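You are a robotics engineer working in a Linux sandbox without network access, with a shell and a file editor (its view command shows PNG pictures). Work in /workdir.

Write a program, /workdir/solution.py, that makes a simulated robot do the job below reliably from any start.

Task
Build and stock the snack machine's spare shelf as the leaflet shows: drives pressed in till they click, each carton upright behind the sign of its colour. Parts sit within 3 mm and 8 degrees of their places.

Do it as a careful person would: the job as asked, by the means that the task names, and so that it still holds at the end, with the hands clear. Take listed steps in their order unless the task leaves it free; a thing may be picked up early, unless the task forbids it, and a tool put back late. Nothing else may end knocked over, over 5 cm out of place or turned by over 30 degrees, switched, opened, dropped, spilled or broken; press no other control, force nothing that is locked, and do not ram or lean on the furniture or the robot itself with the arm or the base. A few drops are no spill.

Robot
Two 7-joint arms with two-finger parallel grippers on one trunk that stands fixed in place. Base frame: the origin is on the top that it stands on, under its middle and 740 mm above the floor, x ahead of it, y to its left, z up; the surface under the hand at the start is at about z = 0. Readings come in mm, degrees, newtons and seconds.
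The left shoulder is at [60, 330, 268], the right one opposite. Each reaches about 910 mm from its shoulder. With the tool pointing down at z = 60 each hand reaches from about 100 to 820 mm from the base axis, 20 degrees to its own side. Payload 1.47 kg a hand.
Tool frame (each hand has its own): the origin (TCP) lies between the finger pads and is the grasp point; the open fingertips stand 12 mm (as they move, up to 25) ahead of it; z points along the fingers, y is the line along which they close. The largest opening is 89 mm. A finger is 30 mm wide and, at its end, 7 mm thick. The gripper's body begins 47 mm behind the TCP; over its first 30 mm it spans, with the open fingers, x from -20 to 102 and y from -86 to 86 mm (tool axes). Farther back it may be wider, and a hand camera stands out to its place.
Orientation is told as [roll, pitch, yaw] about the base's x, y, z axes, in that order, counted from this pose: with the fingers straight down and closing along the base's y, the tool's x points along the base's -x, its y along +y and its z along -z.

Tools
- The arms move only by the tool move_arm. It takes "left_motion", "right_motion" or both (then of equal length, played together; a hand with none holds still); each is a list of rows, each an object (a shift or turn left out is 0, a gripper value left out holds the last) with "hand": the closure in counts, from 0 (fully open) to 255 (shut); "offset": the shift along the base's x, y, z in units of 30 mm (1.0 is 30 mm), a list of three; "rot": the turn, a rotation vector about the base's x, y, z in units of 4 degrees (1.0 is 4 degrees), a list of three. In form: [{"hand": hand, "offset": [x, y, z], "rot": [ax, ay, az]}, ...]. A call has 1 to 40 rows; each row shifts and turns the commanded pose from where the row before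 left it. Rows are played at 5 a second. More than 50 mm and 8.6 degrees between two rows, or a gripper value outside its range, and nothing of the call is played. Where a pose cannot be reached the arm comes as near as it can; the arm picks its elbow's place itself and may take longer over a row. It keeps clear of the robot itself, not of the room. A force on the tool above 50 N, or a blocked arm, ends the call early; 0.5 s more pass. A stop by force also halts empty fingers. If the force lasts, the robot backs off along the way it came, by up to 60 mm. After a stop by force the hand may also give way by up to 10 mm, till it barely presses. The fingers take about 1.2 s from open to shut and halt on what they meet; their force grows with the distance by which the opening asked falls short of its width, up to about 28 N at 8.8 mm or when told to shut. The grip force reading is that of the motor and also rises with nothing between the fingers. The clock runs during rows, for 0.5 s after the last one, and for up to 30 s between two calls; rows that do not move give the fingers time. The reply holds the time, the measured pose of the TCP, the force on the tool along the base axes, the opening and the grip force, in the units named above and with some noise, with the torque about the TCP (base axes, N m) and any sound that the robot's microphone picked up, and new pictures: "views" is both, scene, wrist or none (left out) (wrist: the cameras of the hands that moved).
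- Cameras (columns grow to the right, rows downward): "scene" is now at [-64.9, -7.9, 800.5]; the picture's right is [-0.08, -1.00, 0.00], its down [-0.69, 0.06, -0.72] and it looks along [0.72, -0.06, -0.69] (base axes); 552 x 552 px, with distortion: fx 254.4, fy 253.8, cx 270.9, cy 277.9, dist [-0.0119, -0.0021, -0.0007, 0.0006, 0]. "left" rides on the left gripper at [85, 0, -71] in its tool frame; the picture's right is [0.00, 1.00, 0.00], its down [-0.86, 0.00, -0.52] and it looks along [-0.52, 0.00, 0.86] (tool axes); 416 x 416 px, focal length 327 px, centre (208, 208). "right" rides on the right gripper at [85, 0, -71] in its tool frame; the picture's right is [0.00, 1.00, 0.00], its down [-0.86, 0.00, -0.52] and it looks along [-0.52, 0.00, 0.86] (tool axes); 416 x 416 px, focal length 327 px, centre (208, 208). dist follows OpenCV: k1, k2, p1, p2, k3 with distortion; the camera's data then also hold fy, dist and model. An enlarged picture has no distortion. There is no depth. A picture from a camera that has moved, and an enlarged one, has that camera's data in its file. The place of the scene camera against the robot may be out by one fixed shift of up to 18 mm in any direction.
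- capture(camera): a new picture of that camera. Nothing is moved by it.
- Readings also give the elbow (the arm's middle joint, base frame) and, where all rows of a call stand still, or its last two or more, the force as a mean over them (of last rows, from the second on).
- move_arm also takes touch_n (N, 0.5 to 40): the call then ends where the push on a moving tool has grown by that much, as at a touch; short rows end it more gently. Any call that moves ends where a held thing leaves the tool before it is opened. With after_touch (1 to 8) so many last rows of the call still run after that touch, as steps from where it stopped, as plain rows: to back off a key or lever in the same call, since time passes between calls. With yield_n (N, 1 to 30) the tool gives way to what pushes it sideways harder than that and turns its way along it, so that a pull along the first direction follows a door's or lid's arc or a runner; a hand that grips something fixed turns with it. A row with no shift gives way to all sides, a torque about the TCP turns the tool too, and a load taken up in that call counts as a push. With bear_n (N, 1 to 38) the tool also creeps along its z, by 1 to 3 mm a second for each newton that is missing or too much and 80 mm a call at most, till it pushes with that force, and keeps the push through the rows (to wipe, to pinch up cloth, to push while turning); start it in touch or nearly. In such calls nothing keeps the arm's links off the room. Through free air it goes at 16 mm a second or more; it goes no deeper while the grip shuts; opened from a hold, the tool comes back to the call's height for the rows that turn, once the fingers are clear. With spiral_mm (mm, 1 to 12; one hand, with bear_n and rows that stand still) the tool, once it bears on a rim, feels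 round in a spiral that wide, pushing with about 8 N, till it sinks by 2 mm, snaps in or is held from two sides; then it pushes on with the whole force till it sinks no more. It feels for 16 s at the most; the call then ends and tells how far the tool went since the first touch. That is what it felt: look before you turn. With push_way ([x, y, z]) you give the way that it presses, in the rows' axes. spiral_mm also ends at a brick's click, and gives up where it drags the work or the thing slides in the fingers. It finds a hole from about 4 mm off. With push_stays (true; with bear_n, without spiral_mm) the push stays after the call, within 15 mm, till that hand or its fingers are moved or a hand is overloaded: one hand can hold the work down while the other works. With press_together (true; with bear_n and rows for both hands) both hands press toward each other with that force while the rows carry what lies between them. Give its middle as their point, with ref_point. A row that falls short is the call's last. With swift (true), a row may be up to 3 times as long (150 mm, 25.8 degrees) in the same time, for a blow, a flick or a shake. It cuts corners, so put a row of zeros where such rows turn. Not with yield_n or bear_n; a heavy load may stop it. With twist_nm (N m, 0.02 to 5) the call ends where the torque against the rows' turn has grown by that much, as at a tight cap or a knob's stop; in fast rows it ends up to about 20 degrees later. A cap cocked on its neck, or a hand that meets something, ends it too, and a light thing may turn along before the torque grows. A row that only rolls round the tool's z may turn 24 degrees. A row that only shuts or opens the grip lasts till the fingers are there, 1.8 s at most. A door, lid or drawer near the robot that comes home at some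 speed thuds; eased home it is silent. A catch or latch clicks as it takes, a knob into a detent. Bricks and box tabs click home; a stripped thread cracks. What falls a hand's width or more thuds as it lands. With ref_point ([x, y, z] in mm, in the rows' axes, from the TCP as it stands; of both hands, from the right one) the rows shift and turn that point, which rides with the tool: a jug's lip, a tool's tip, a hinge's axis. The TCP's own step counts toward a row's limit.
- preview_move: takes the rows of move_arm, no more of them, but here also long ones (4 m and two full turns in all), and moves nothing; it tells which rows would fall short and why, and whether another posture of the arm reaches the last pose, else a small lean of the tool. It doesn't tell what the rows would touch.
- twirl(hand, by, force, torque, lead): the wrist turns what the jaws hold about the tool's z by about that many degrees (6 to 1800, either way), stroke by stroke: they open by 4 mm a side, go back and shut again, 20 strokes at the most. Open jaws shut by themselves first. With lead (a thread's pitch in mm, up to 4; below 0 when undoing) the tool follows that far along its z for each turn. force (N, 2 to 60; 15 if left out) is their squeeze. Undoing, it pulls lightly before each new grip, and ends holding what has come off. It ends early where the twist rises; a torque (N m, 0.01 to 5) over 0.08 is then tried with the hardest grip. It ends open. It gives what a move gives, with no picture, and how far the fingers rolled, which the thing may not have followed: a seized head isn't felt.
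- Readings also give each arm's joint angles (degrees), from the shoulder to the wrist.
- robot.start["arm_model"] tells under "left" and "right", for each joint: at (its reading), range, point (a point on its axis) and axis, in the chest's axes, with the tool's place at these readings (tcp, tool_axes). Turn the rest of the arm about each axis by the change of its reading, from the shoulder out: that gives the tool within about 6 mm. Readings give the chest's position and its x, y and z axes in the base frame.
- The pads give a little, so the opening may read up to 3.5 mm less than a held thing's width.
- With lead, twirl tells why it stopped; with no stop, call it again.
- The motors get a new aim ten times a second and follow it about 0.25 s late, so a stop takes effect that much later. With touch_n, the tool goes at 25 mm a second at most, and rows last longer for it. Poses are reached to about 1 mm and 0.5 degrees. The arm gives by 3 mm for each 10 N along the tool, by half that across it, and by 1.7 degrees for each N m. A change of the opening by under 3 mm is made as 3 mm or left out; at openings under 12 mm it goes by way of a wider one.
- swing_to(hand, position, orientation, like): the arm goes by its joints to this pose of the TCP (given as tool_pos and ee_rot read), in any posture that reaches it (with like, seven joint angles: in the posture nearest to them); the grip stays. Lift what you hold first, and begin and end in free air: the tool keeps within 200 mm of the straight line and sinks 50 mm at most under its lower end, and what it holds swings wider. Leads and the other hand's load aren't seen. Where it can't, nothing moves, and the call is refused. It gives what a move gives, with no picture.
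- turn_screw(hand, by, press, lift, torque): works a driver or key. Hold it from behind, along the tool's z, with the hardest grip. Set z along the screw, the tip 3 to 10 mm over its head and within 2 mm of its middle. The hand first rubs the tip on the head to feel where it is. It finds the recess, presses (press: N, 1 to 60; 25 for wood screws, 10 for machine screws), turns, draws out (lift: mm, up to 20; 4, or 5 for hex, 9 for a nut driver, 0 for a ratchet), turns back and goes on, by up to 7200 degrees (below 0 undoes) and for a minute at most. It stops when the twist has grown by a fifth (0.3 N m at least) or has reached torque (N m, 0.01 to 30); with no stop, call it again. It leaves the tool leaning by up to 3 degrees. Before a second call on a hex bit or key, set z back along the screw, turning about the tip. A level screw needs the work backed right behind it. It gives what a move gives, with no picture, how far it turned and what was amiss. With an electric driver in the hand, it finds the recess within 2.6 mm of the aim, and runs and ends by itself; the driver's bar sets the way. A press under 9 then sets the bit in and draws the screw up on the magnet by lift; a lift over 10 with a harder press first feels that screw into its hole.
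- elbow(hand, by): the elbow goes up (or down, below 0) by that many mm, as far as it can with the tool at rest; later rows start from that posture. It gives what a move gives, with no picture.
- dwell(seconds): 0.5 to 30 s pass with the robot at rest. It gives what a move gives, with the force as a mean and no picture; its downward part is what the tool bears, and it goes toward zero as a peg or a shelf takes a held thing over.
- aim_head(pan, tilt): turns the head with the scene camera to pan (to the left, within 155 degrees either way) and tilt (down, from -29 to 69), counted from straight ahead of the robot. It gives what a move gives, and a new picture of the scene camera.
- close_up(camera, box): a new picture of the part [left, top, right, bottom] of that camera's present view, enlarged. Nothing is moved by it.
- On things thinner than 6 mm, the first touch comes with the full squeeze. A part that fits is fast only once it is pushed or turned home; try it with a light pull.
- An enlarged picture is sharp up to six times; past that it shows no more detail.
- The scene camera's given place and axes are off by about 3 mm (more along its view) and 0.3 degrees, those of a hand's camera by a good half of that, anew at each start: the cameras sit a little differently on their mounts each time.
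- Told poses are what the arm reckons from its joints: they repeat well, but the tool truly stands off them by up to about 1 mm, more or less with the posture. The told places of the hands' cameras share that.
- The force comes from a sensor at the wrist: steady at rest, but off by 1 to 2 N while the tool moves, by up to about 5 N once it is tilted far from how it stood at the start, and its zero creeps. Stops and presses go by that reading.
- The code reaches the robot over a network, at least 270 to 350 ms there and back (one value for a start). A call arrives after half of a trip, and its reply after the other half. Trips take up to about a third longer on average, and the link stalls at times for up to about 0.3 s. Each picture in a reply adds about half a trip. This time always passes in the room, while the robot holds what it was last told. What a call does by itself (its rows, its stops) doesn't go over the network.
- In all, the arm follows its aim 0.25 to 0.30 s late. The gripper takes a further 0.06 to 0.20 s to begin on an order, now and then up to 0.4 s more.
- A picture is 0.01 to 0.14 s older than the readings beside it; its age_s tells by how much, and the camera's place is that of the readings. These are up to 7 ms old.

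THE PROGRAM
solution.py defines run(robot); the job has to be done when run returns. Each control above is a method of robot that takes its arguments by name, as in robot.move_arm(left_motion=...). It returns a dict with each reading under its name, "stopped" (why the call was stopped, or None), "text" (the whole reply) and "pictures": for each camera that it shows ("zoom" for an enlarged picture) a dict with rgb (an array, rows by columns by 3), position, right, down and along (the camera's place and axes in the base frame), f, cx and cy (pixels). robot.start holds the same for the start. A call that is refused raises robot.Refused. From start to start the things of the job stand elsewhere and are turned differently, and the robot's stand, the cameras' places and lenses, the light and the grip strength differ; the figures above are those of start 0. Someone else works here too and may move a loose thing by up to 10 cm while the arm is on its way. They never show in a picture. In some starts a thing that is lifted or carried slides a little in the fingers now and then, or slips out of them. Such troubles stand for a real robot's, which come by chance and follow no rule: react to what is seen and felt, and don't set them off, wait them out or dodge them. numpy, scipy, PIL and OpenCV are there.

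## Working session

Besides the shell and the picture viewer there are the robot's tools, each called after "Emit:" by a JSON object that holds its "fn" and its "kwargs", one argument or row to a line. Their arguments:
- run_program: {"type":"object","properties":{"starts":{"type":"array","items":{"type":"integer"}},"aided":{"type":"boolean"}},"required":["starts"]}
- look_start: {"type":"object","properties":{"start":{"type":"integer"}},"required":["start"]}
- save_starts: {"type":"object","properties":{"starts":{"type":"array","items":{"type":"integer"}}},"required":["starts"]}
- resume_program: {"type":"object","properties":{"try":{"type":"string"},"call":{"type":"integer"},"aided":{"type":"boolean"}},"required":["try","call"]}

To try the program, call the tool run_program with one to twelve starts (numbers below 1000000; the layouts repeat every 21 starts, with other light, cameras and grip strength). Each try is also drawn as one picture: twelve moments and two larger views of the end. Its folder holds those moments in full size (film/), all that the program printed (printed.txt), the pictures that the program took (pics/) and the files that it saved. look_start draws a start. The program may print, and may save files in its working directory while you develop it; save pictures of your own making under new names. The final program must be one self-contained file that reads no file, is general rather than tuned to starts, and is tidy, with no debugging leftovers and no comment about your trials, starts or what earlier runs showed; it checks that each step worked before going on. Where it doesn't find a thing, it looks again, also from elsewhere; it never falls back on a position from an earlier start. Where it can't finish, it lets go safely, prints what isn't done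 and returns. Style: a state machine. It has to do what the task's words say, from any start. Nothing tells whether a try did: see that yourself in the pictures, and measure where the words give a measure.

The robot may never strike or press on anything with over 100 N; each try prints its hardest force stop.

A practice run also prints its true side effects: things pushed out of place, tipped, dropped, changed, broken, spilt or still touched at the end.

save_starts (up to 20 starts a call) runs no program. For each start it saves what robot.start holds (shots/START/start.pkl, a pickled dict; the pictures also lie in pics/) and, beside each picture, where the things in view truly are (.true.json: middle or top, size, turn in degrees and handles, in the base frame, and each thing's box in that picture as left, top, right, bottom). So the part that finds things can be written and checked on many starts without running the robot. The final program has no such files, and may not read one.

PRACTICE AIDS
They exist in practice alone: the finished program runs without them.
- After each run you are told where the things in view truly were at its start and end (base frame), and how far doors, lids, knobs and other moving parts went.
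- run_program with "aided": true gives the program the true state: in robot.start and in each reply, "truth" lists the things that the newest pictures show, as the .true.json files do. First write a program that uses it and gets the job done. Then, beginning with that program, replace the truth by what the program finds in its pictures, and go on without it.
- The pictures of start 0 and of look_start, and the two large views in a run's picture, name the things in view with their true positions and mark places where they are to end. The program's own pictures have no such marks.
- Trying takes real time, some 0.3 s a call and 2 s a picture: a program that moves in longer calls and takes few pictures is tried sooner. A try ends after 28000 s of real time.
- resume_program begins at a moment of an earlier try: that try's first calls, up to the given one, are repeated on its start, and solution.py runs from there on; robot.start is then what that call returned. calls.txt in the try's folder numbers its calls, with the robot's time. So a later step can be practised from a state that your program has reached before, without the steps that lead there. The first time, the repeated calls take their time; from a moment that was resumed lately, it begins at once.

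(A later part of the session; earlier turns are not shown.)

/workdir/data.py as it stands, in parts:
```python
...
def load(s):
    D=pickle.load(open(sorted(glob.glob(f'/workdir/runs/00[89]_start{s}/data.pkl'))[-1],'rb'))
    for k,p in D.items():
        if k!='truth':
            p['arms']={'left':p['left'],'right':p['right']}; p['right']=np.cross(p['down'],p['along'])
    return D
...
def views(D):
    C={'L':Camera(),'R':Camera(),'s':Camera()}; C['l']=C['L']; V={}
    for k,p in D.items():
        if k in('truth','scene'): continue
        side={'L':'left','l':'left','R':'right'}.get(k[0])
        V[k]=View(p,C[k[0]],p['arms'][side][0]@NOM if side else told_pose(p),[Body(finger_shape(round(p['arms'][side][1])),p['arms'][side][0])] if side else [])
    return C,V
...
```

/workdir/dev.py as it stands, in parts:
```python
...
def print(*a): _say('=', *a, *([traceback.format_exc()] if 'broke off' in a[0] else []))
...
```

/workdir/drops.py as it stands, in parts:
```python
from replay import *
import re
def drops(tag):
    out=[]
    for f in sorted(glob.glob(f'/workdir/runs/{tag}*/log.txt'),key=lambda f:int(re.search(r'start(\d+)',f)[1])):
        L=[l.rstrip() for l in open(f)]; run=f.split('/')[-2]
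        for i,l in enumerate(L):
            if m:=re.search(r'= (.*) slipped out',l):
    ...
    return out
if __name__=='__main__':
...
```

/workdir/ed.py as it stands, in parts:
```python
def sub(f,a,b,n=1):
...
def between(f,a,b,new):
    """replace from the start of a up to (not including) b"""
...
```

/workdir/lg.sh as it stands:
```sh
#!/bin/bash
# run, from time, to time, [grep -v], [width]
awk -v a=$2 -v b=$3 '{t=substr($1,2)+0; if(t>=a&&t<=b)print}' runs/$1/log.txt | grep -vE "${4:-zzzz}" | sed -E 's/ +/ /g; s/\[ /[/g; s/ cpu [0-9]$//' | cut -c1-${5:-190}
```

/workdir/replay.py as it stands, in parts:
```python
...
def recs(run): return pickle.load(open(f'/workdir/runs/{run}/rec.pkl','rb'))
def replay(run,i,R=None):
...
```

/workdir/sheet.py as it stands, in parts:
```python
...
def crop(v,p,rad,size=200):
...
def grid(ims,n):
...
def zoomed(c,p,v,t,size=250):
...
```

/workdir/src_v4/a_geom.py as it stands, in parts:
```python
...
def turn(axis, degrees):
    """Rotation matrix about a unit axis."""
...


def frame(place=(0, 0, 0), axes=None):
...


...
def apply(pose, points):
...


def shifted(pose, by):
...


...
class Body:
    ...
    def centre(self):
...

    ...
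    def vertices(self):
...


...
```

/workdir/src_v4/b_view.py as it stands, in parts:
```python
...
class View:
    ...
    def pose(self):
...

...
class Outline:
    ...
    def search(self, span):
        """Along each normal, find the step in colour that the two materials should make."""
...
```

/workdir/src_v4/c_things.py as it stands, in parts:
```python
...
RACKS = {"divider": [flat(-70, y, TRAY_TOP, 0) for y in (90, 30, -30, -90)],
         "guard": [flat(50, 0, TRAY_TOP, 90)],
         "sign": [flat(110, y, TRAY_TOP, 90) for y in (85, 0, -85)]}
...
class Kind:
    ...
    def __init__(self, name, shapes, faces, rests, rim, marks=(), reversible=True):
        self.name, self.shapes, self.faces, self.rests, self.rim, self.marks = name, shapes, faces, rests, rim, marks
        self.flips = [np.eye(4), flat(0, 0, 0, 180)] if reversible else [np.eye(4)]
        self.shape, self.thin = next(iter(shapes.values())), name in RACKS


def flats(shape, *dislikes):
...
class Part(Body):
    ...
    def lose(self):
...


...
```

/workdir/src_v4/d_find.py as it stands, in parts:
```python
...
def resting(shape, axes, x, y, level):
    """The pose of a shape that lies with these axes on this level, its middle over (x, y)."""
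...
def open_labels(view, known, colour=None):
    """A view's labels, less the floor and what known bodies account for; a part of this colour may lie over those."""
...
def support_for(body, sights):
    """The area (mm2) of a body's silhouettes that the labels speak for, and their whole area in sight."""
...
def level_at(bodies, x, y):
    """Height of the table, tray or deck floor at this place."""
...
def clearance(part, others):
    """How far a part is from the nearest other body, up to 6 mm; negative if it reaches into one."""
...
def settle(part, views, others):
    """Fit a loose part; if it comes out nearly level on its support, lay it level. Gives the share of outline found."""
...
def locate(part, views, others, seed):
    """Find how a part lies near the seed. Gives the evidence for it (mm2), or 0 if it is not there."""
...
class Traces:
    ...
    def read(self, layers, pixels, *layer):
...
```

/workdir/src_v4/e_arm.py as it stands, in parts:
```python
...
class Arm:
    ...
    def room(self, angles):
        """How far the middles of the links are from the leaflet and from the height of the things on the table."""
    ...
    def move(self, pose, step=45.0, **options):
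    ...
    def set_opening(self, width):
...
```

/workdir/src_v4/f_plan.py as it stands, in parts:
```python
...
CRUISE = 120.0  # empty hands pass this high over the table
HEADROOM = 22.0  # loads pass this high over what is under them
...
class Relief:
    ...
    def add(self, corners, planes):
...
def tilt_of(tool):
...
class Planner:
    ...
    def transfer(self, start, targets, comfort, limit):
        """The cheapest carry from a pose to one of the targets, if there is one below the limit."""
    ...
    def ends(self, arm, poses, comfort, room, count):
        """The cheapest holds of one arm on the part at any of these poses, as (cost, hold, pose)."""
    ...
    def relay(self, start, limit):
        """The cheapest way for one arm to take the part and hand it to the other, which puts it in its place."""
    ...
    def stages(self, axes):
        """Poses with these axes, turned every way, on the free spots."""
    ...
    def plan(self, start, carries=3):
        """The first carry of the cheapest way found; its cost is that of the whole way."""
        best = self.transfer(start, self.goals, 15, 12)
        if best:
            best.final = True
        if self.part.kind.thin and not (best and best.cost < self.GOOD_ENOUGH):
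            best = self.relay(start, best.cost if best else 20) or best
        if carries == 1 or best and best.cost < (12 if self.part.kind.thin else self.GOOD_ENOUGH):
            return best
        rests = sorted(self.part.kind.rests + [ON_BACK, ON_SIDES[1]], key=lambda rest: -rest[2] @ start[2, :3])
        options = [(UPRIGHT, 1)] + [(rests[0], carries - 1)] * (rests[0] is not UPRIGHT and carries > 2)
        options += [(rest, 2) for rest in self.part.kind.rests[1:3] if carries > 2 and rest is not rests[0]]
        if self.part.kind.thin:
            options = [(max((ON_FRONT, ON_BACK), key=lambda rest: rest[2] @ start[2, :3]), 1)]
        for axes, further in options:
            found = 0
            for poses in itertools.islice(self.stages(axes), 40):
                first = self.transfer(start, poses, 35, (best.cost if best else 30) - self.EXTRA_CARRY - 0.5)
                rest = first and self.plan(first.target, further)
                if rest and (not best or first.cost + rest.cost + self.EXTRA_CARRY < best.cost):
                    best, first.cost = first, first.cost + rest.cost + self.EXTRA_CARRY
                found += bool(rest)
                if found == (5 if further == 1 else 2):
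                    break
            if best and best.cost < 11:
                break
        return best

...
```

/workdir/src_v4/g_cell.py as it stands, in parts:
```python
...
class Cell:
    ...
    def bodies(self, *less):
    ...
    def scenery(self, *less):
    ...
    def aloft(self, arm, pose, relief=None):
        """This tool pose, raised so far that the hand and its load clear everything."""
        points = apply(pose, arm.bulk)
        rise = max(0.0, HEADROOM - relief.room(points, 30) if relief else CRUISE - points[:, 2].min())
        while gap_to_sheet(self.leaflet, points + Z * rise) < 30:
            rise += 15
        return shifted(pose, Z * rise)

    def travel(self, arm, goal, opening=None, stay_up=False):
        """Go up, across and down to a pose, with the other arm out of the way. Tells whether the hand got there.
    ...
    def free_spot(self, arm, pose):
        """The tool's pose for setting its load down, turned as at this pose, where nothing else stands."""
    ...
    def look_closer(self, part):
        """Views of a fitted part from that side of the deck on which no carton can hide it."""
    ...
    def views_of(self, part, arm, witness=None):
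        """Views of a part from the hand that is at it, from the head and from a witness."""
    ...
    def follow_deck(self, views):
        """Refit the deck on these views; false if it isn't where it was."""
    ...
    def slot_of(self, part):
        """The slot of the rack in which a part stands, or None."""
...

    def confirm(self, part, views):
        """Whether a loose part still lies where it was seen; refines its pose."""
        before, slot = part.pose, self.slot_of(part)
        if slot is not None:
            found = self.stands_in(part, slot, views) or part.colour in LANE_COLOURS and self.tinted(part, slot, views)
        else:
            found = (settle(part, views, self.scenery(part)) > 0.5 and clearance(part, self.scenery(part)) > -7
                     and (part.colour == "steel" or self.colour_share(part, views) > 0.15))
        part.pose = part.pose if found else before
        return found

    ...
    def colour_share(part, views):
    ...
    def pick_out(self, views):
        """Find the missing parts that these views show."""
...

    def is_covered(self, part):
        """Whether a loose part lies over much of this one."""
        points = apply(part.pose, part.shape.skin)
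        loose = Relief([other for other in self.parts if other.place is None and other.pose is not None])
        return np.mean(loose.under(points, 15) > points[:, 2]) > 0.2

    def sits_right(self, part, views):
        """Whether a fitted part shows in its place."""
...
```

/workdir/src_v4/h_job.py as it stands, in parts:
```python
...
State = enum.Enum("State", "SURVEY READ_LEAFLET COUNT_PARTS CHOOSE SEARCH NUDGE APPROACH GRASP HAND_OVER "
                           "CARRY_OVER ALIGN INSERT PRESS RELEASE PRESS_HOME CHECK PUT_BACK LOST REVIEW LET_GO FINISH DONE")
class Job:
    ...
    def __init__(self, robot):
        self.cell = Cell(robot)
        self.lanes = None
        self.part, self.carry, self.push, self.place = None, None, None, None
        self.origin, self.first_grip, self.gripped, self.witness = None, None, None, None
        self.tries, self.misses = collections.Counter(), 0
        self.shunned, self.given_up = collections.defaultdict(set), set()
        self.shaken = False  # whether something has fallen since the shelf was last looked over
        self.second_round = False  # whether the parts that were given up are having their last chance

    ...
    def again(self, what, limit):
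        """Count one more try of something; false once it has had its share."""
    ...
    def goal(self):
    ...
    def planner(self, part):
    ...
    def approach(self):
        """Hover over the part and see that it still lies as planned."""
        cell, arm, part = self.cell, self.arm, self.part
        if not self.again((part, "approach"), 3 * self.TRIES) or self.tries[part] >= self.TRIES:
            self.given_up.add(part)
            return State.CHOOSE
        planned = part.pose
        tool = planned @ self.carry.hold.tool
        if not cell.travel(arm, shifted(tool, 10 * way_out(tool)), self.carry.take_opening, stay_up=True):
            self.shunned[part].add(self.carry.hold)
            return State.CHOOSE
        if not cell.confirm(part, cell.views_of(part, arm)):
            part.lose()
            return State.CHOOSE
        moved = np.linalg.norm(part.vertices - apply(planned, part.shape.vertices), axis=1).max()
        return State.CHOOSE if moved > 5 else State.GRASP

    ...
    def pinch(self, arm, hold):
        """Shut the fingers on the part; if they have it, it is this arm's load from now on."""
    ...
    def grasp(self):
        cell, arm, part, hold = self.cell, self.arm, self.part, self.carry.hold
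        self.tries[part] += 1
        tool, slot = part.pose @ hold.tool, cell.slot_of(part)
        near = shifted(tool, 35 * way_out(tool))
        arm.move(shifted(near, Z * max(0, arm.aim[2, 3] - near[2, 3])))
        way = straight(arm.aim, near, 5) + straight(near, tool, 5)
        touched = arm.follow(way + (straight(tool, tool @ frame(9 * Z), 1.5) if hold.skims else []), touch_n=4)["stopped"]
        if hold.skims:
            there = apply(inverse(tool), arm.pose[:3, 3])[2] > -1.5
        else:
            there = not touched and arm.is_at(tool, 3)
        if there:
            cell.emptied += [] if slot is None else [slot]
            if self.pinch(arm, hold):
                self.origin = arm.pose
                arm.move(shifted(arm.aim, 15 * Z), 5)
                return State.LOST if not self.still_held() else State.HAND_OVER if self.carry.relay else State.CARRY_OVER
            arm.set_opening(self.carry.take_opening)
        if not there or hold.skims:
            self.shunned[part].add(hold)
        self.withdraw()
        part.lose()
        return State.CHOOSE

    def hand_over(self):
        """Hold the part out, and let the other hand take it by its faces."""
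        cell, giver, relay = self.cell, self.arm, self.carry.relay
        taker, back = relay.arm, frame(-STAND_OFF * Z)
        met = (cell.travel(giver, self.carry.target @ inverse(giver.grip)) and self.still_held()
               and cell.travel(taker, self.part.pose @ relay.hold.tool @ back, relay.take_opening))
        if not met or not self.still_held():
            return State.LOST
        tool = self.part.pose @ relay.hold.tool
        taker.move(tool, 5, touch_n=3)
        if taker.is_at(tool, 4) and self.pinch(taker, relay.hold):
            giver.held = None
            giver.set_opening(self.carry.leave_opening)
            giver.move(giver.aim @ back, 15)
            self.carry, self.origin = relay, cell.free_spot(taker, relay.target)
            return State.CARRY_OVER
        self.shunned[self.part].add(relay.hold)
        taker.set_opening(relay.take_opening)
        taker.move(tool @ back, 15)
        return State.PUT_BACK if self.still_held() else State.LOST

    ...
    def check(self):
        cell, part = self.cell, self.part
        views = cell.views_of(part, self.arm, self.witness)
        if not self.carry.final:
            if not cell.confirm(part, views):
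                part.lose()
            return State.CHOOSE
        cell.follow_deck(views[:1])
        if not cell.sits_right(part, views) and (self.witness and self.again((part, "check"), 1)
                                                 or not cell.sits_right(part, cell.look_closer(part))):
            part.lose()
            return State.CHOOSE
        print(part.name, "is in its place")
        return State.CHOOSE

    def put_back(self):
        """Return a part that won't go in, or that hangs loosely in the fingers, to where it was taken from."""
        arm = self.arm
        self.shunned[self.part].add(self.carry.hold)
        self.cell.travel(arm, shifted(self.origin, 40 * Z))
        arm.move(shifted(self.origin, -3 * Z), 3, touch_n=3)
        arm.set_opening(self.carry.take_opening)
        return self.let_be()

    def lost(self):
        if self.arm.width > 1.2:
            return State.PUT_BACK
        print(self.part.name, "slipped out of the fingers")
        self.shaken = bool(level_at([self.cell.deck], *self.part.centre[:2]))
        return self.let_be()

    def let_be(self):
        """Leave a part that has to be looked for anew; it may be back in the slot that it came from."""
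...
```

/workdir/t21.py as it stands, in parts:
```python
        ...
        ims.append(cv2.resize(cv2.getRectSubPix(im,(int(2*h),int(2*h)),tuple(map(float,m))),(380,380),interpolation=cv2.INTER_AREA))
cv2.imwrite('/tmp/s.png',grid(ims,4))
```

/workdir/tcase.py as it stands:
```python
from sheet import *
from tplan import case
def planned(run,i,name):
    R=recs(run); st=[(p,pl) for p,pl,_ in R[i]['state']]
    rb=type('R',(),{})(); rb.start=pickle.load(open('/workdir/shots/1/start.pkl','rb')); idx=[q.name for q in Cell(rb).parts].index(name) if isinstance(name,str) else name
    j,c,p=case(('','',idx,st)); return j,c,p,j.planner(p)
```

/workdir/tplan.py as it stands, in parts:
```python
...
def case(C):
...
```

```bash
cd /workdir; python - <<'E'
from ed import *
sub('g_cell.py','''        points = apply(pose, arm.bulk)
        rise = max(0.0, HEADROOM - relief.room(points, 30) if relief else CRUISE - points[:, 2].min())
''','''        points = apply(pose, arm.bulk)
        cruise = max([CRUISE] + [body.vertices[:, 2].max() + 17 for body in self.bodies(arm.held, self.leaflet)])
        rise = max(0.0, HEADROOM - relief.room(points, 30) if relief else cruise - points[:, 2].min())
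''')
sub('g_cell.py','''            found = (settle(part, views, self.scenery(part)) > 0.5 and clearance(part, self.scenery(part)) > -7
                     and (part.colour == "steel" or self.colour_share(part, views) > 0.15))
''','''            share = settle(part, views, self.scenery(part))
            found = (share > 0.5 and clearance(part, self.scenery(part)) > -7
                     and (share > 0.9 or part.colour == "steel" or self.colour_share(part, views) > 0.15))
''')
sub('g_cell.py','''    def is_covered(self, part):''','''    def is_over_deck(self, part):
        return any(level_at([self.deck], *vertex[:2]) for vertex in part.vertices)

    def is_covered(self, part):''')
sub('h_job.py','''            cell.emptied += [] if slot is None else [slot]
            if self.pinch(arm, hold):
                self.origin = arm.pose
''','''            cell.emptied += [] if slot is None else [slot]
            if self.pinch(arm, hold):
                self.origin = None if on_deck and not self.carry.relay else arm.pose
''')
sub('h_job.py','''        tool, slot = part.pose @ hold.tool, cell.slot_of(part)
''','''        tool, slot, on_deck = part.pose @ hold.tool, cell.slot_of(part), cell.is_over_deck(part)
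        self.shaken |= on_deck
''')
sub('h_job.py',"self.carry, self.origin = relay, cell.free_spot(taker, relay.target)","self.carry, self.origin = relay, None")
between('h_job.py','''        if not self.carry.final:
            if not cell.confirm(part, views):''','''    def lost(self):''','''        if not self.carry.final:
            if not cell.confirm(part, views):
                part.lose()
        else:
            cell.follow_deck(views[:1])
            if cell.sits_right(part, views) or (not self.witness or not self.again((part, "check"), 1)) and cell.sits_right(
                    part, cell.look_closer(part)):
                print(part.name, "is in its place")
            else:
                part.lose()
        return State.REVIEW if self.shaken and part.pose is not None else State.CHOOSE

    def put_back(self):
        """Set down a part that won't go in, or that hangs loosely in the fingers: where it came from, or on a free spot."""
        cell, arm = self.cell, self.arm
        self.shunned[self.part].add(self.carry.hold)
        self.shaken |= cell.is_over_deck(self.part)
        tool = cell.free_spot(arm, self.goal()) if self.origin is None else self.origin
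        cell.travel(arm, shifted(tool, 40 * Z))
        arm.move(shifted(tool, -3 * Z), 3, touch_n=3)
        arm.set_opening(self.carry.take_opening)
        return self.let_be()

''')
sub('h_job.py',"self.shaken = bool(level_at([self.cell.deck], *self.part.centre[:2]))","self.shaken |= self.cell.is_over_deck(self.part)")
sub('h_job.py',"# whether something has fallen since the shelf was last looked over","# whether the shelf may have been disturbed since it was last looked over")
E
grep -n "def check" -A 22 src/h_job.py; ./lg.sh 025_start99 1025 1060 'follow_deck|touch|ALIGN >|sight_load|trays' 230 | head -20;  ./lg.sh 025_start86 380 560 'follow_deck|touch|ALIGN >|sight_load|trays|True' 230 | head -30
```

```text
346:    def check(self):
347-        cell, part = self.cell, self.part
348-        views = cell.views_of(part, self.arm, self.witness)
349-        if not self.carry.final:
350-            if not cell.confirm(part, views):
351-                part.lose()
352-        else:
353-            cell.follow_deck(views[:1])
354-            if cell.sits_right(part, views) or (not self.witness or not self.again((part, "check"), 1)) and cell.sits_right(
355-                    part, cell.look_closer(part)):
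356-                print(part.name, "is in its place")
357-            else:
358-                part.lose()
359-        return State.REVIEW if self.shaken and part.pose is not None else State.CHOOSE
360-
361-    def put_back(self):
362-        """Set down a part that won't go in, or that hangs loosely in the fingers: where it came from, or on a free spot."""
363-        cell, arm = self.cell, self.arm
364-        self.shunned[self.part].add(self.carry.hold)
365-        self.shaken |= cell.is_over_deck(self.part)
366-        tool = cell.free_spot(arm, self.goal()) if self.origin is None else self.origin
367-        cell.travel(arm, shifted(tool, 40 * Z))
368-        arm.move(shifted(tool, -3 * Z), 3, touch_n=3)
[1025 #465] RELEASE > CHECK
[1026 #468] sits_right r139 blue sign True 0.99 off [-0.6 -0.2 -0.6 0.4 0.2 -0.3] | err [0.5 -0. -0.3] tilt 0 yaw -176.0
[1026 #468] = blue sign is in its place
[1026 #468] CHECK > CHOOSE
[1026 #468] CHOOSE > APPROACH green sign [600.9 -175.3 22. ] right to place [593.2 90.1 6.7] cost 3.9 w3 open 31/13 tilt 0/0 tcp [0. 0. 37.6]
[1039 #473] confirm r140 green sign True 0.96 [602.5 -175.3 21.7] moved [1.5 -0.1 -0.7 -0. 13.9 -0.2] | err [-0.3 0.4 -0.4] tilt 15 yaw 90.0
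[1039 #473] APPROACH > CHOOSE
[1039 #473] CHOOSE > APPROACH green sign [602.5 -175.3 21.7] right to place [593.2 90.1 6.7] cost 4.0 w3 open 31/13 tilt 14/0 tcp [0. 0. 37.6]
[1044 #476] confirm r141 green sign True 0.16 [600.2 -175.3 22. ] moved [-4.5 0.2 -1.1 -0. -28.5 -0. ] | err [-0.3 2.8 -0. ] tilt 15 yaw 90.0
[1044 #476] APPROACH > CHOOSE
[1044 #476] CHOOSE > APPROACH green sign [600.2 -175.3 22. ] right to place [593.2 90.1 6.7] cost 3.9 w3 open 31/13 tilt 0/0 tcp [0. 0. 37.6]
[1049 #479] confirm r142 green sign True 0.97 [602.5 -175.4 21.7] moved [2.2 -0.1 -0.9 0. 14.3 0.1] | err [-0.4 0.4 -0.4] tilt 15 yaw 90.0
[1049 #479] APPROACH > CHOOSE
[1049 #479] CHOOSE > APPROACH green sign [602.5 -175.4 21.7] right to place [593.2 90.1 6.7] cost 4.0 w3 open 31/13 tilt 14/0 tcp [0. 0. 37.6]
[1054 #482] confirm r143 green sign True 0.92 [602.6 -175.4 21.7] moved [0.1 -0.1 -0. 0. 0.3 0.1] | err [-0.4 0.3 -0.4] tilt 15 yaw 90.0
[1054 #482] APPROACH > GRASP
[382 #170] GRASP > CARRY_OVER width 4.8 F [-0.5 -0.2 0.4] grip 26.2
[388 #171] CARRY_OVER > ALIGN width 4.8 F [-0.5 -0.5 0.3] grip 26.4
[400 #179] INSERT > RELEASE off seat [-0. -0.2 -0.3] F [-0.7 -0.3 1.5]
[404 #181] RELEASE > CHECK
[405 #183] = pusher is in its place
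[405 #183] CHECK > CHOOSE
[405 #183] CHOOSE > APPROACH pusher [687.3 330.6 19.2] left to stage [590. 140. 8.] cost 11.9 w23 open 39/35 tilt 29/60 tcp [0. 16.8 29.5]
[422 #188] APPROACH > GRASP
[433 #192] GRASP > CARRY_OVER width 22.9 F [-0.4 -1. 0.7] grip 28.0
[438 #193] CARRY_OVER > ALIGN width 22.9 F [-0.4 0. 1.4] grip 28.3
[450 #201] INSERT > RELEASE off seat [-0.1 -0.1 -1.6] F [-0.6 -0.2 1.2]
[454 #203] RELEASE > CHECK
[455 #205] confirm r55 pusher False 0.48 [590. 140. 39.1] moved [-8.2 -10.2 -0. 0. 0. -3.9] | err [-0.5 22.8 23.1] tilt 129 yaw -32.0
[455 #205] CHECK > CHOOSE
[455 #205] CHOOSE > SEARCH
[481 #217] refresh r56 found | missing pusher
[498 #223] refresh r57 found pusher [600.9 160.1 15.1] [0.0, -0.78, -0.63] | missing 
[498 #223] SEARCH > CHOOSE
[498 #223] CHOOSE > CHOOSE cpu 182
[498 #223] CHOOSE > SEARCH
[549 #233] refresh r59 found | missing pusher
```

```bash
cd /workdir; sed -n '/^class Relief/,/^def tilt_of/p' src/f_plan.py | tail -n +14; cat tplan.py | head -30
```

```text
        high = np.clip(np.ceil(corners[:, :2].max(0) - self.CORNER), 0, self.SIZE - 1).astype(int) + 1
        x, y = np.ogrid[low[0]:high[0], low[1]:high[1]]
        top = np.full(high - low, corners[:, 2].max())
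        for a, b, c, d in planes[planes[:, 2] > 0.2]:
            top = np.minimum(top, -(a * (x + self.CORNER[0]) + b * (y + self.CORNER[1]) + d) / c)
        under = np.zeros(high - low, np.uint8)
        paint(under, (corners[:, :2] - self.CORNER - low)[:, ::-1], 1)
        patch = self.heights[low[0]:high[0], low[1]:high[1]]
        np.maximum(patch, top * under, out=patch, casting="unsafe")

    def under(self, points, margin):
        """The greatest height within this margin of each point."""
        if margin not in self.widened:
            outline = cv2.MORPH_ELLIPSE if margin < 10 else cv2.MORPH_RECT
            self.widened[margin] = cv2.dilate(self.heights, cv2.getStructuringElement(outline, (2 * margin + 1,) * 2))
        cells = np.clip(points[:, :2] - self.CORNER + 0.5, 0, self.SIZE - 1).astype(int)
        return self.widened[margin][cells[:, 0], cells[:, 1]]

    def room(self, points, margin):
        return float((points[:, 2] - self.under(points, margin)).min())

    def tightness(self, points):
        """What it costs to bring these points down from above; infinite if they would touch something."""
        cost = math.inf
        for margin, price in ((1, 2.5), (3, 0.7), (5, 0.25), (9, 0.0)):
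            if self.room(points, margin) < 1.5:
                break
            cost = price
        return cost


class Hold:
    """A way to hold a part: `tool` is the tool's pose in the part's frame.

    A hold that `skims` takes a lying plate by its edges, with the fingertips down on what it lies on.
    """

    def __init__(self, tool, width, cost, skims=False):
        self.tool, self.width, self.cost, self.skims = tool, width, cost, skims
        self.feelers = apply(tool, gripper_corners(self.opening(3.5)))

    def opening(self, gap):
        return round(min(max(self.width + 2 * gap, 13), WIDEST))


def both_ways(tips, aside, axis, ahead, width, cost, skims=False):
    """The two holds, half a turn of the wrist apart, whose fingertips end at this point."""
    return [Hold(frame(tips - ahead * tip_length(width), np.column_stack([aside * side, axis * side, ahead])),
                 width, cost, skims) for side in (1, -1)]


def face_holds(kind):
    """Pinches all round each pair of faces, with their cost: small, shallow or lopsided contacts cost more."""
    for index, ranges, dislike in kind.faces:
        axis, width, centre = np.eye(3)[index], round(np.ptp(ranges[index])), ranges.mean(1)
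        lines = [np.arange(a + 0.5, b, 1.0) if k != index else centre[k:k + 1] for k, (a, b) in enumerate(ranges)]
        face = np.stack(np.meshgrid(*lines), -1).reshape(-1, 3) - centre
        for angle in range(0, 360, 10):
            ahead = turn(axis, angle) @ (Y if index == 2 else -Z)
            aside = np.cross(axis, ahead)
            along, across = face @ ahead, face @ aside
            for offset in np.array([0, -0.3, 0.3, -0.7, 0.7]) * min(across.max(), 60):
                strip = np.abs(across - offset) < 14
                for depth in (9, 14.5, 21, 28):
                    tip = along[strip].min() + depth
                    touch = face[strip & (along < tip - 1)]
                    if len(touch) >= 60 and tip <= along.max() + 6:
                        lopsided = abs((touch.mean(0) + centre - kind.shape.centre) @ aside)
                        cost = dislike + 200 / len(touch) + (28 - depth) / 14 + lopsided / 30 + abs(offset) / 60
                        yield from both_ways(centre + aside * offset + ahead * tip, aside, axis, ahead, width, cost)


def edge_holds(kind):
    """Pinches of a plate across its edges, square to it or askew for one that lies at a slope."""
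    size = kind.shape.high - kind.shape.low
    for index, normal, slope in itertools.product((0, 2), (Y, -Y), (0, -15, 15, -30, 30)):
        if size[index] < 70:
            aside = np.cross(np.eye(3)[index], normal)
            axis, ahead = turn(aside, slope) @ np.eye(3)[index], turn(aside, slope) @ normal
            tips = kind.shape.centre + ahead * (((kind.shape.vertices - kind.shape.centre) @ ahead).max() - 1.8)
            half = size[2 - index] / 2
            for offset in [*np.linspace(8 - half, half - 8, 2 * int((half - 8) / 12) + 3), half + 2, -half - 2]:
                if abs(offset) < 100:
                    cost = 1 + abs(offset) / 35 + abs(slope) / 10 + 1.5 * (abs(offset) > half)
                    yield from both_ways(tips + aside * offset, aside, axis, ahead, round(size @ np.abs(axis)), cost, True)


@functools.cache
def holds_for(kind):
    return list(face_holds(kind)) + (list(edge_holds(kind)) if kind.thin else [])


@functools.cache
def go_together(giver, taker):
    """Whether two grippers keep clear of each other while one takes a part from the other."""
    between = inverse(taker.tool) @ giver.tool
    points = apply(between, gripper_points(giver.width, giver.opening(6)))
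    return 55 < angle_between(between[:3, 2], Z) < 140 and all(
        shape.gap(points + away, 15) > least for away in (0, 20 * Z, 45 * Z, -20 * between[:3, 2], -45 * between[:3, 2])
        for shape, least in ((finger_shape(taker.opening(8)), 6), (finger_shape(taker.width), 6), (HAND, 12)))


def tilt_of(tool):
from sheet import *
class _R: pass
def case(C):
    run,name,idx,st=C; rb=_R(); rb.start=pickle.load(open('/workdir/shots/1/start.pkl','rb')); j=Job(rb); c=j.cell; j.lanes=['blue','red','green']
    for b,(pose,place) in zip([c.deck,c.leaflet,c.tray,c.rack]+c.parts,st):
        b.pose=pose
        if isinstance(b,Part): b.place=place
    p=c.parts[idx]
    for a in c.arms: a.chain.keep_off(c.leaflet)
    for q in c.parts:
        if q is not p and q.place is None and q.pose is not None and (level_at([c.deck],*q.centre[:2]) or q.kind.thin and c.slot_of(q) is None): q.pose=None
    return j,c,p
if __name__=='__main__':
  for k,C in pickle.load(open(f'cases{sys.argv[1]}.pkl','rb')).items():
    if len(sys.argv)>2 and str(k) not in sys.argv[2:]: continue
    j,c,p=case(C); t0=time.time(); pl=j.planner(p); t=pl.plan(p.pose,3)
    print(k,p.name[-4:],'g%d'%len(pl.goals) if not pl.goals else '','NONE' +str((lambda d:d and (d.arm.side,d.shift))(pl.nudge(p.pose))) if not t else ('F' if t.final else 'R' if t.relay else 'S')+'%.0f'%t.cost,'%.0fs'%(time.time()-t0) if time.time()-t0>4 else '',end='| ',flush=True)
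```

```bash
cd /workdir; cat > t23.py <<'E'
from tcase import *
run='025_start86'; R=recs(run)
i=58
print(R[i]['name'],[(k,None if s[0] is None else s[0][:3,3],s[1] is not None) for k,s in enumerate(R[i]['state']) if k in (2,7,8,9,18,19,20)])
idx=[k for k in (3,4,5) if R[i]['state'][4+k][1] is None][0]
st=[(p,pl) for p,pl,_ in R[i]['state']]
c0,_,vs,r=replay(run,57,R); c0.pick_out(vs); st[4+idx]=(c0.parts[idx].pose,None)
j,c,p=case(('','',idx,st)); pl=j.planner(p)
print(p.centre,p.pose[:3,:3],p.vertices[:,2].min())
for a in c.arms:
    e=pl.ends(a,[p.pose],35,pl.taking,200)
    print(a.side,len(e),[(round(x[0],1),x[1].width,round(tilt_of(p.pose@x[1].tool)),x[1].tool[:3,2].round(1).tolist()) for x in e[:12]])
pickle.dump((idx,st),open('/tmp/c86.pkl','wb'))
t=[x for x in r['truth'] if 'pusher' in x['name']]; print([(x['centre'],x['tilt']) for x in t])
cv2.imwrite('/tmp/s.png',grid([zoomed(c0,c0.parts[idx],v,dict(centre=p.centre),300) for v in vs]+[crop(v,p.centre,200,300) for v in vs[:1]],4))
E
python t23.py
```

```text
confirm [(2, array([490. , 234.6,  -0. ]), False), (7, array([409.8, -84.5,   6.7]), True), (8, None, False), (9, array([580. , -86.8,   6.7]), True), (18, array([411., 134.,   8.]), False), (19, array([398.4, 227.3,   8. ]), False), (20, array([394.4, 319.8,   8. ]), False)]
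[600.9 160.1  15.1] [[ 0.9 -0.3  0.4]
 [-0.5 -0.5  0.7]
 [ 0.  -0.8 -0.6]] 8.000122053433074
left 200 [(np.float64(2.1), 23, 1, [0.0, 0.8, 0.6]), (np.float64(2.1), 23, 1, [0.0, 0.8, 0.6]), (np.float64(2.9), 56, 1, [0.0, 0.8, 0.6]), (np.float64(2.9), 56, 1, [0.0, 0.8, 0.6]), (np.float64(2.9), 23, 11, [0.0, 0.6, 0.8]), (np.float64(2.9), 23, 11, [0.0, 0.6, 0.8]), (np.float64(3.0), 56, 9, [0.0, 0.9, 0.5]), (np.float64(3.0), 56, 9, [0.0, 0.9, 0.5]), (np.float64(3.0), 56, 1, [0.0, 0.8, 0.6]), (np.float64(3.0), 56, 1, [0.0, 0.8, 0.6]), (np.float64(3.0), 23, 1, [0.0, 0.8, 0.6]), (np.float64(3.0), 23, 1, [0.0, 0.8, 0.6])]
right 83 [(np.float64(5.7), 23, 21, [0.0, 0.5, 0.9]), (np.float64(5.7), 23, 21, [0.0, 0.5, 0.9]), (np.float64(7.2), 56, 31, [0.0, 0.3, 0.9]), (np.float64(7.2), 56, 31, [0.0, 0.3, 0.9]), (np.float64(7.7), 56, 31, [0.0, 0.3, 0.9]), (np.float64(7.7), 56, 31, [0.0, 0.3, 0.9]), (np.float64(7.8), 56, 31, [0.0, 0.3, 0.9]), (np.float64(7.8), 56, 31, [0.0, 0.3, 0.9]), (np.float64(7.9), 56, 31, [0.0, 0.3, 0.9]), (np.float64(7.9), 56, 31, [0.0, 0.3, 0.9]), (np.float64(8.0), 56, 31, [0.0, 0.3, 0.9]), (np.float64(8.0), 56, 31, [0.0, 0.3, 0.9])]
[([410.0, -85.0, 38.0], 0), ([580.0, -87.0, 38.0], 0), ([601.0, 160.0, 16.0], 129), ([410.0, -85.0, 38.0], 0), ([580.0, -87.0, 38.0], 0), ([601.0, 160.0, 16.0], 129), ([410.0, -85.0, 38.0], 0), ([580.0, -87.0, 38.0], 0), ([601.0, 160.0, 16.0], 129)]
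```

View /tmp/s.png

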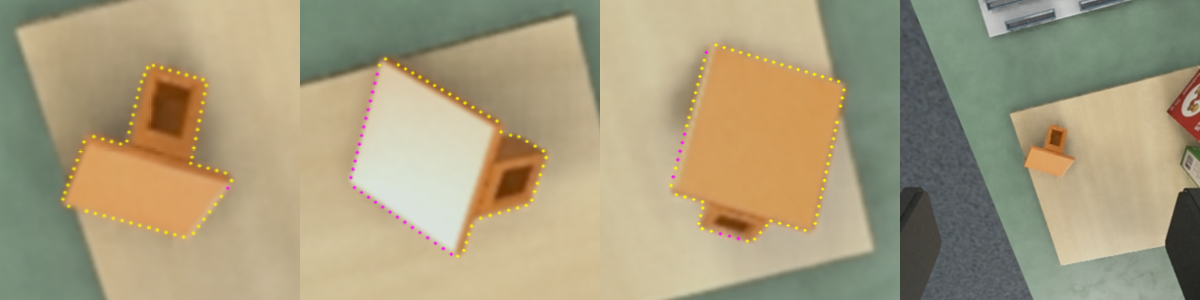

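```bash
cd /workdir; cat > t24.py <<'E'
from tcase import *
idx,st=pickle.load(open('/tmp/c86.pkl','rb'))
j,c,p=case(('','',idx,st)); pl=j.planner(p)
names=['up','front','roof','side0','side1']
for a,ra in zip(names,p.kind.rests):
    for y0 in (140,):
      start=resting(p.shape,turn(Z,-30)@ra,590,y0,8)
      for b,rb in list(zip(names,p.kind.rests))+[('goal',None)]:
        if a==b: continue
        t0=time.time(); best=None
        for poses in (itertools.islice(pl.stages(rb),12) if rb is not None else [pl.goals]):
            k=pl.transfer(start,poses,35,best.cost if best else 30); best=k or best
        print(a,b,best and (round(best.cost,1),best.arm.side,best.hold.width,round(tilt_of(start@best.hold.tool)),round(tilt_of(best.target@best.hold.tool)),best.target[:2,3].round()),'%.0fs'%(time.time()-t0))
E
python t24.py
```

```text
up front (np.float64(6.7), 'left', 23, 30, 60, array([606., 113.])) 1s
up roof None 1s
up side0 (np.float64(6.3), 'left', 5, 40, 54, array([574., 113.])) 6s
up side1 (np.float64(6.0), 'left', 5, 20, 72, array([606., 113.])) 1s
up goal (np.float64(1.1), 'left', 5, 10, 10, array([495., -86.])) 0s
front up (np.float64(6.7), 'left', 23, 60, 30, array([590., 140.])) 1s
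front roof None 1s
front side0 None 1s
front side1 None 1s
front goal (np.float64(7.7), 'left', 23, 70, 20, array([495., -86.])) 0s
roof up None 1s
roof front None 1s
roof side0 None 0s
roof side1 None 0s
roof goal None 0s
side0 up (np.float64(5.4), 'left', 5, 31, 70, array([590., 140.])) 1s
side0 front None 1s
side0 roof None 1s
side0 side1 None 0s
side0 goal None 0s
side1 up (np.float64(4.6), 'left', 5, 54, 40, array([590., 140.])) 1s
side1 front None 1s
side1 roof None 1s
side1 side0 None 0s
side1 goal (np.float64(4.8), 'left', 5, 54, 40, array([495., -86.])) 0s
```

```bash
cd /workdir; ./lg.sh 025_start86 420 456 'ALIGN >' 230; cat > t25.py <<'E'
from sheet import *
run='025_start86'; R=recs(run); ims=[]
for i in (52,53,54,55):
    c,p,vs,r=replay(run,i,R)
    if p is None: continue
    ims+=[zoomed(c,p,v,dict(centre=p.centre),300) for v in vs[:2]]
cv2.imwrite('/tmp/s.png',grid(ims,4))
E
python t25.py; grep -h "APPROACH pusher.*stage" runs/02[0-5]*/log.txt | sed -E 's/.*APPROACH pusher//; s/ +/ /g' | cut -c1-140
```

```text
[422 #188] confirm r52 pusher True 0.69 [685.8 329.9 20. ] moved [-1.5 -0.8 0.8 4.9 -1.5 -0.1] | err [-0.9 0. 0.2] tilt 90 yaw 89.0
[422 #188] APPROACH > GRASP
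[433 #192] GRASP > CARRY_OVER width 22.9 F [-0.4 -1. 0.7] grip 28.0
[438 #193] CARRY_OVER > ALIGN width 22.9 F [-0.4 0. 1.4] grip 28.3
[439 #195] sight_load r53 0.59 n2 grip [-0.7 0.3 1.4 0.3 -0.1 -0.3] deck [494.9 -87.9] 179.23 | err [0.5 -0.7 -26.8] tilt 180 yaw -30.0
[444 #199] sight_load r54 0.58 n2 grip [-0.7 0.4 1.4 0.4 -0. -0.4] deck [494.9 -87.9] 179.23 | err [0.6 -0.7 -26.8] tilt 180 yaw -30.0
[450 #201] touch left at [580.7 124.8 37.2] short [-0.1 -0.1 12.4] F [-0.6 -0.2 1.2] T [-0.18, 0.04, -0.02]
[450 #201] INSERT > RELEASE off seat [-0.1 -0.1 -1.6] F [-0.6 -0.2 1.2]
[454 #203] RELEASE > CHECK
[455 #205] confirm r55 pusher False 0.48 [590. 140. 39.1] moved [-8.2 -10.2 -0. 0. 0. -3.9] | err [-0.5 22.8 23.1] tilt 129 yaw -32.0
[455 #205] CHECK > CHOOSE
[455 #205] CHOOSE > SEARCH
 [453.8 518.8 20. ] left to stage [470. 410. 8.] cost 9.9 w23 open 39/35 tilt 60/30 tcp [ 0. 15.5 31.1] cpu 1
 [452.6 519.2 20. ] left to stage [470. 410. 8.] cost 10.0 w23 open 39/35 tilt 30/60 tcp [ 0. 16.8 29.5] cpu 1
 [686.1 328.8 20. ] left to stage [616.9 154.4 28. ] cost 13.7 w23 open 39/35 tilt 0/0 tcp [ 0. 16.7 8.6] cpu 6
 [590. 169.9 28. ] left to stage [590. 140. 8.] cost 10.0 w23 open 39/35 tilt 30/60 tcp [ 0. 16.8 29.5] cpu 1
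 [589.7 168.7 28. ] left to stage [590. 140. 8.] cost 10.3 w23 open 39/35 tilt 50/40 tcp [ 0. 16. 33.3] cpu 1
 [686.8 329.8 20. ] left to stage [605.6 166.9 28. ] cost 13.6 w23 open 39/35 tilt 0/0 tcp [ 0. 16.7 8.6] cpu 10
 [592.5 141.5 24.9] left to stage [590. 140. 8.] cost 9.8 w23 open 39/35 tilt 59/30 tcp [ 0. 15.5 31.1] cpu 1
 [687.3 330.6 19.2] left to stage [590. 140. 8.] cost 11.9 w23 open 39/35 tilt 29/60 tcp [ 0. 16.8 29.5] cpu 5
 [508.5 -90.7 42. ] right to stage [ 590. -190. 0.] cost 13.8 w23 open 31/35 tilt 23/60 tcp [ 0. 25.5 27.3] cpu 6
 [426.4 135.4 39.6] right to stage [590. 20. 0.] cost 13.4 w23 open 31/35 tilt 3/60 tcp [ 0. 25.5 27.3] cpu 9
```

View /tmp/s.png

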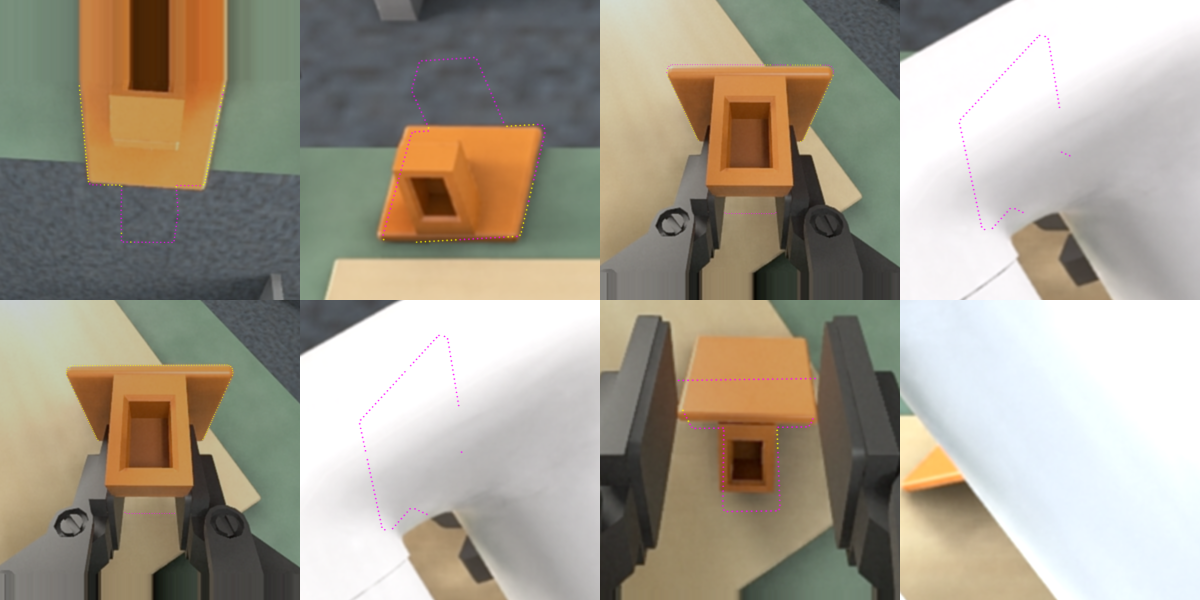

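```bash
cd /workdir; cat > t26.py <<'E'
from sheet import *
run='025_start86'; R=recs(run); i=[k for k,r in enumerate(R) if r['name']=='refresh'][1]
c,_,vs,r=replay(run,i,R)
for p in c.parts:
    if p.pose is None and p.kind.thin: p.pose=frame((0,0,-500))
_s=settle
def S(part,views,others):
    c0=part.centre; sh=_s(part,views,others)
    if part.kind.name=='pusher' and part.centre[0]>650:
        sights=[(v,open_labels(v,[b for b in others if isinstance(b,Part)],part.colour)) for v in views]
        print('  ',part.name,c0,'->',part.centre,part.pose[:3,2],'%.2f'%sh,np.array(support_for(part,sights)))
    return sh
locate.__globals__['settle']=S
c.pick_out(vs)
p=max(c.parts[3:6],key=lambda p:p.centre[0])
cv2.imwrite('/tmp/s.png',grid([zoomed(c,p,v,dict(centre=p.centre),300) for v in vs],2))
E
python t26.py
```

```text
   pusher [688.2 328.5  20. ] -> [687.  330.6  22.3] [ 1. -0. -0.] 1.00 [3279.1 3618. ]
   pusher [688.2 328.5  20. ] -> [687.3 330.7  19.2] [-1.  0.  0.] 0.90 [3420.7 3783.4]
   pusher [684.2 330.5  20. ] -> [683.8 332.6  20. ] [ 0.  1. -0.] 0.70 [3071.3 4127.1]
   pusher [692.2 322.5   7.1] -> [689.6 323.6   1. ] [-0.9  0.  -0.3] 0.73 [3490.4 4041. ]
   pusher [686.9 327.   20. ] -> [687.3 330.6  19.2] [-1.  0.  0.] 0.91 [3415.4 3786.7]
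   pusher [686.9 327.   20. ] -> [686.7 329.6  20. ] [ 1. -0. -0.] 0.92 [3367.9 3854.4]
   pusher [684.9 329.   20. ] -> [683.8 332.6  20. ] [ 0.  1. -0.] 0.70 [3073.  4128.8]
   pusher [690.9 323.    7.1] -> [689.9 324.1   0.7] [-0.9  0.  -0.3] 0.75 [3502.4 4044.4]
```

View /tmp/s.png

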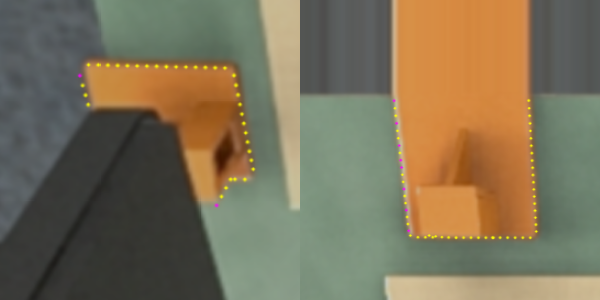

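```bash
cd /workdir; python - <<'E'
import glob,re,collections,numpy as np
S=collections.defaultdict(list)
for f in glob.glob('runs/02[1-5]*/log.txt'):
    L=open(f).read().split('\n')
    for a,b in zip(L,L[1:]):
        m=re.search(r'confirm r\d+ (?:\w+ )?(drive|pusher|carton|sign|divider|guard) True ([\d.]+)',a)
        if m and 'APPROACH > GRASP' in b: S[m[1]].append(float(m[2]))
for k,v in S.items(): print(k,len(v),np.sort(v)[:14],np.percentile(v,[10,25,50]))
E
python - <<'E'
from ed import *
sub('f_plan.py',"        if self.part.kind.thin and not (best and best.cost < self.GOOD_ENOUGH):","        if self.part.kind.handed and not (best and best.cost < self.GOOD_ENOUGH):")
sub('c_things.py',"        self.shape, self.thin = next(iter(shapes.values())), name in RACKS\n","        self.shape, self.thin = next(iter(shapes.values())), name in RACKS\n        self.handed = self.thin or name == \"pusher\"  # whether it has room for two hands at once\n")
E
cat > t24.py <<'E'
from tcase import *
idx,st=pickle.load(open('/tmp/c86.pkl','rb'))
j,c,p=case(('','',idx,st)); pl=j.planner(p)
names=['up','front','roof','side0','side1']
for a,ra in list(zip(names,p.kind.rests))[1:]:
    for x,y,yaw in ((590,140,-30),(590,140,90),(560,-190,0),(680,330,180),(680,330,90)):
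        start=resting(p.shape,turn(Z,yaw)@ra,x,y,level_at(c.scenery(),x,y)); t0=time.time()
        k=pl.relay(start,20)
        print(a,x,y,yaw,k and (round(k.cost,1),k.arm.side,k.hold.width,round(tilt_of(start@k.hold.tool)),k.hold.tool[:3,3],k.relay.hold.width,k.relay.hold.tool[:3,3],round(tilt_of(k.relay.target@k.relay.hold.tool))),'%.0fs'%(time.time()-t0))
E
python t24.py | sed 's/np.float64//; s/array//g'
```

```text
drive 112 [0.5  0.55 0.69 0.7  0.79 0.8  0.82 0.83 0.84 0.85 0.86 0.88 0.88 0.89] [0.88 0.92 0.96]
pusher 91 [0.19 0.5  0.5  0.6  0.69 0.73 0.79 0.81 0.82 0.84 0.87 0.89 0.9  0.9 ] [0.84 0.94 0.98]
divider 137 [0.38 0.47 0.51 0.57 0.73 0.76 0.78 0.78 0.81 0.81 0.81 0.81 0.81 0.82] [0.826 0.92  0.96 ]
guard 33 [0.25 0.59 0.93 0.97 0.97 0.98 0.99 0.99 0.99 0.99 0.99 0.99 0.99 0.99] [0.97 0.99 1.  ]
sign 114 [0.04 0.17 0.21 0.22 0.56 0.62 0.7  0.71 0.72 0.74 0.75 0.75 0.76 0.76] [0.753  0.8225 0.9   ]
carton 122 [0.35 0.53 0.54 0.62 0.62 0.74 0.76 0.77 0.77 0.78 0.79 0.82 0.83 0.83] [0.83 0.89 0.93]
front 590 140 -30 ((4.9), 'left', 23, 0, ([ 0. , 16.7,  8.6]), 5, ([ 19.2, -17.6,  58.5]), 0) 2s
front 590 140 90 ((4.9), 'left', 23, 0, ([ 0. , 16.7,  8.6]), 5, ([ 19.2, -17.6,  58.5]), 0) 1s
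front 560 -190 0 None 0s
front 680 330 180 ((4.9), 'left', 23, 0, ([ 0. , 16.7,  8.6]), 5, ([ 19.2, -17.6,  58.5]), 0) 0s
front 680 330 90 ((4.9), 'left', 23, 0, ([ 0. , 16.7,  8.6]), 5, ([ 19.2, -17.6,  58.5]), 0) 0s
roof 590 140 -30 ((5.3), 'left', 23, 1, ([ 0. ,  0.7, -8.4]), 5, ([ 19.2, -17.6,  58.5]), 0) 1s
roof 590 140 90 ((5.3), 'left', 23, 1, ([ 0. ,  0.7, -8.4]), 5, ([ 19.2, -17.6,  58.5]), 0) 1s
roof 560 -190 0 ((6.1), 'right', 23, 1, ([ 0. ,  0.7, -8.4]), 5, ([-19.2, -17.6,  58.5]), 0) 1s
roof 680 330 180 ((5.3), 'left', 23, 1, ([ 0. ,  0.7, -8.4]), 5, ([ 19.2, -17.6,  58.5]), 0) 1s
roof 680 330 90 ((5.3), 'left', 23, 1, ([ 0. ,  0.7, -8.4]), 5, ([ 19.2, -17.6,  58.5]), 0) 1s
side0 590 140 -30 ((5.0), 'left', 5, 24, ([-31.3, -17.6,  40.4]), 5, ([ 19.2, -17.6,  58.5]), 0) 1s
side0 590 140 90 ((5.2), 'left', 5, 26, ([-33.5, -17.6,  35.9]), 5, ([ 19.2, -17.6,  58.5]), 0) 1s
side0 560 -190 0 ((5.3), 'left', 5, 24, ([-31.3, -17.6,  40.4]), 5, ([ 19.2, -17.6,  58.5]), 0) 1s
side0 680 330 180 ((5.0), 'left', 5, 24, ([-31.3, -17.6,  40.4]), 5, ([ 19.2, -17.6,  58.5]), 0) 0s
side0 680 330 90 ((5.0), 'left', 5, 31, ([-35.7, -17.6,  44.2]), 5, ([ 19.2, -17.6,  58.5]), 0) 0s
side1 590 140 -30 ((5.0), 'left', 5, 24, ([ 31.3, -17.6,  40.4]), 5, ([-19.2, -17.6,  58.5]), 0) 1s
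side1 590 140 90 ((5.0), 'left', 5, 31, ([ 35.7, -17.6,  44.2]), 5, ([-19.2, -17.6,  58.5]), 0) 1s
side1 560 -190 0 ((5.3), 'left', 5, 24, ([ 31.3, -17.6,  40.4]), 5, ([-19.2, -17.6,  58.5]), 0) 1s
side1 680 330 180 ((5.0), 'left', 5, 24, ([ 31.3, -17.6,  40.4]), 5, ([-19.2, -17.6,  58.5]), 0) 1s
side1 680 330 90 ((5.0), 'left', 5, 31, ([ 35.7, -17.6,  44.2]), 5, ([-19.2, -17.6,  58.5]), 0) 1s
```

```bash
cd /workdir; python - <<'E'
from ed import *
sub('f_plan.py',"best.cost < (12 if self.part.kind.thin else self.GOOD_ENOUGH)","best.cost < (12 if self.part.kind.thin or best.relay else self.GOOD_ENOUGH)")
sub('g_cell.py','''    def confirm(self, part, views):
        """Whether a loose part still lies where it was seen; refines its pose."""''','''    def confirm(self, part, views, least=0.5):
        """Whether a loose part still lies where it was seen, by this share of its outline; refines its pose."""''')
sub('g_cell.py',"found = (share > 0.5 and clearance","found = (share > least and clearance")
sub('h_job.py','''        if not cell.confirm(part, cell.views_of(part, arm)):
''','''        seen_once = self.tries[part, "approach"] == 1 and not part.kind.thin
        if not cell.confirm(part, cell.views_of(part, arm), 0.8 if seen_once else 0.5):
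''')
E
grep -n "blue sign" runs/025_start86/log.txt | grep -E "refresh|INJ" | cut -c1-200 | head -5; cat > t27.py <<'E'
from tcase import *
run='025_start86'; R=recs(run)
i=next(k for k,r in enumerate(R) if r['state'][4+13][0] is not None and r['state'][4+13][0][0,3]>650)
j,c,p,pl=planned(run,i,13); c1,*_=replay(run,i,R); p.pose=c1.parts[13].pose; pl=j.planner(p)
print(i,p.name,p.centre,p.pose[:3,:3],p.vertices[:,2].min(),len(pl.goals))
for a in c.arms:
    e=pl.ends(a,[p.pose],35,pl.taking,200)
    print(a.side,len(e),[(round(x[0],1),x[1].width,round(tilt_of(p.pose@x[1].tool))) for x in e[:12]], len(pl.ends(a,pl.goals,15,pl.leaving,60)))
print(pl.relay(p.pose,20))
E
python t27.py | sed 's/np.float64//g'
```

```text
15:[80 #35]    refresh r0 found divider [ 419.8 -284.6   32. ] ; divider [ 419.7 -343.    32. ] ; divider [ 419.7 -403.1   32. ] ; divider [ 419.6 -463.9   32. ] ; guard [ 539.7 -374.7   25. ] ; red s
291:[1097 #455]   INJECTED drop blue sign row 2 of 14 [ 597.4 -262.   133.9]
297:[1122 #468]    refresh r115 found blue sign [ 675.5 -291.3    1.5] [-0.0, 1.0, 0.0] | missing pusher
302:[1159 #480]    refresh r116 found blue sign [ 675.  -291.1    1.5] [-0.0, -1.0, -0.0] | missing pusher
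307:[1196 #492]    refresh r117 found blue sign [ 675.  -291.1    1.5] [0.0, 1.0, -0.0] | missing pusherTraceback (most recent call last):
  File "/workdir/t27.py", line 3, in <module>
    i=next(k for k,r in enumerate(R) if r['state'][4+13][0] is not None and r['state'][4+13][0][0,3]>650)
StopIteration
```

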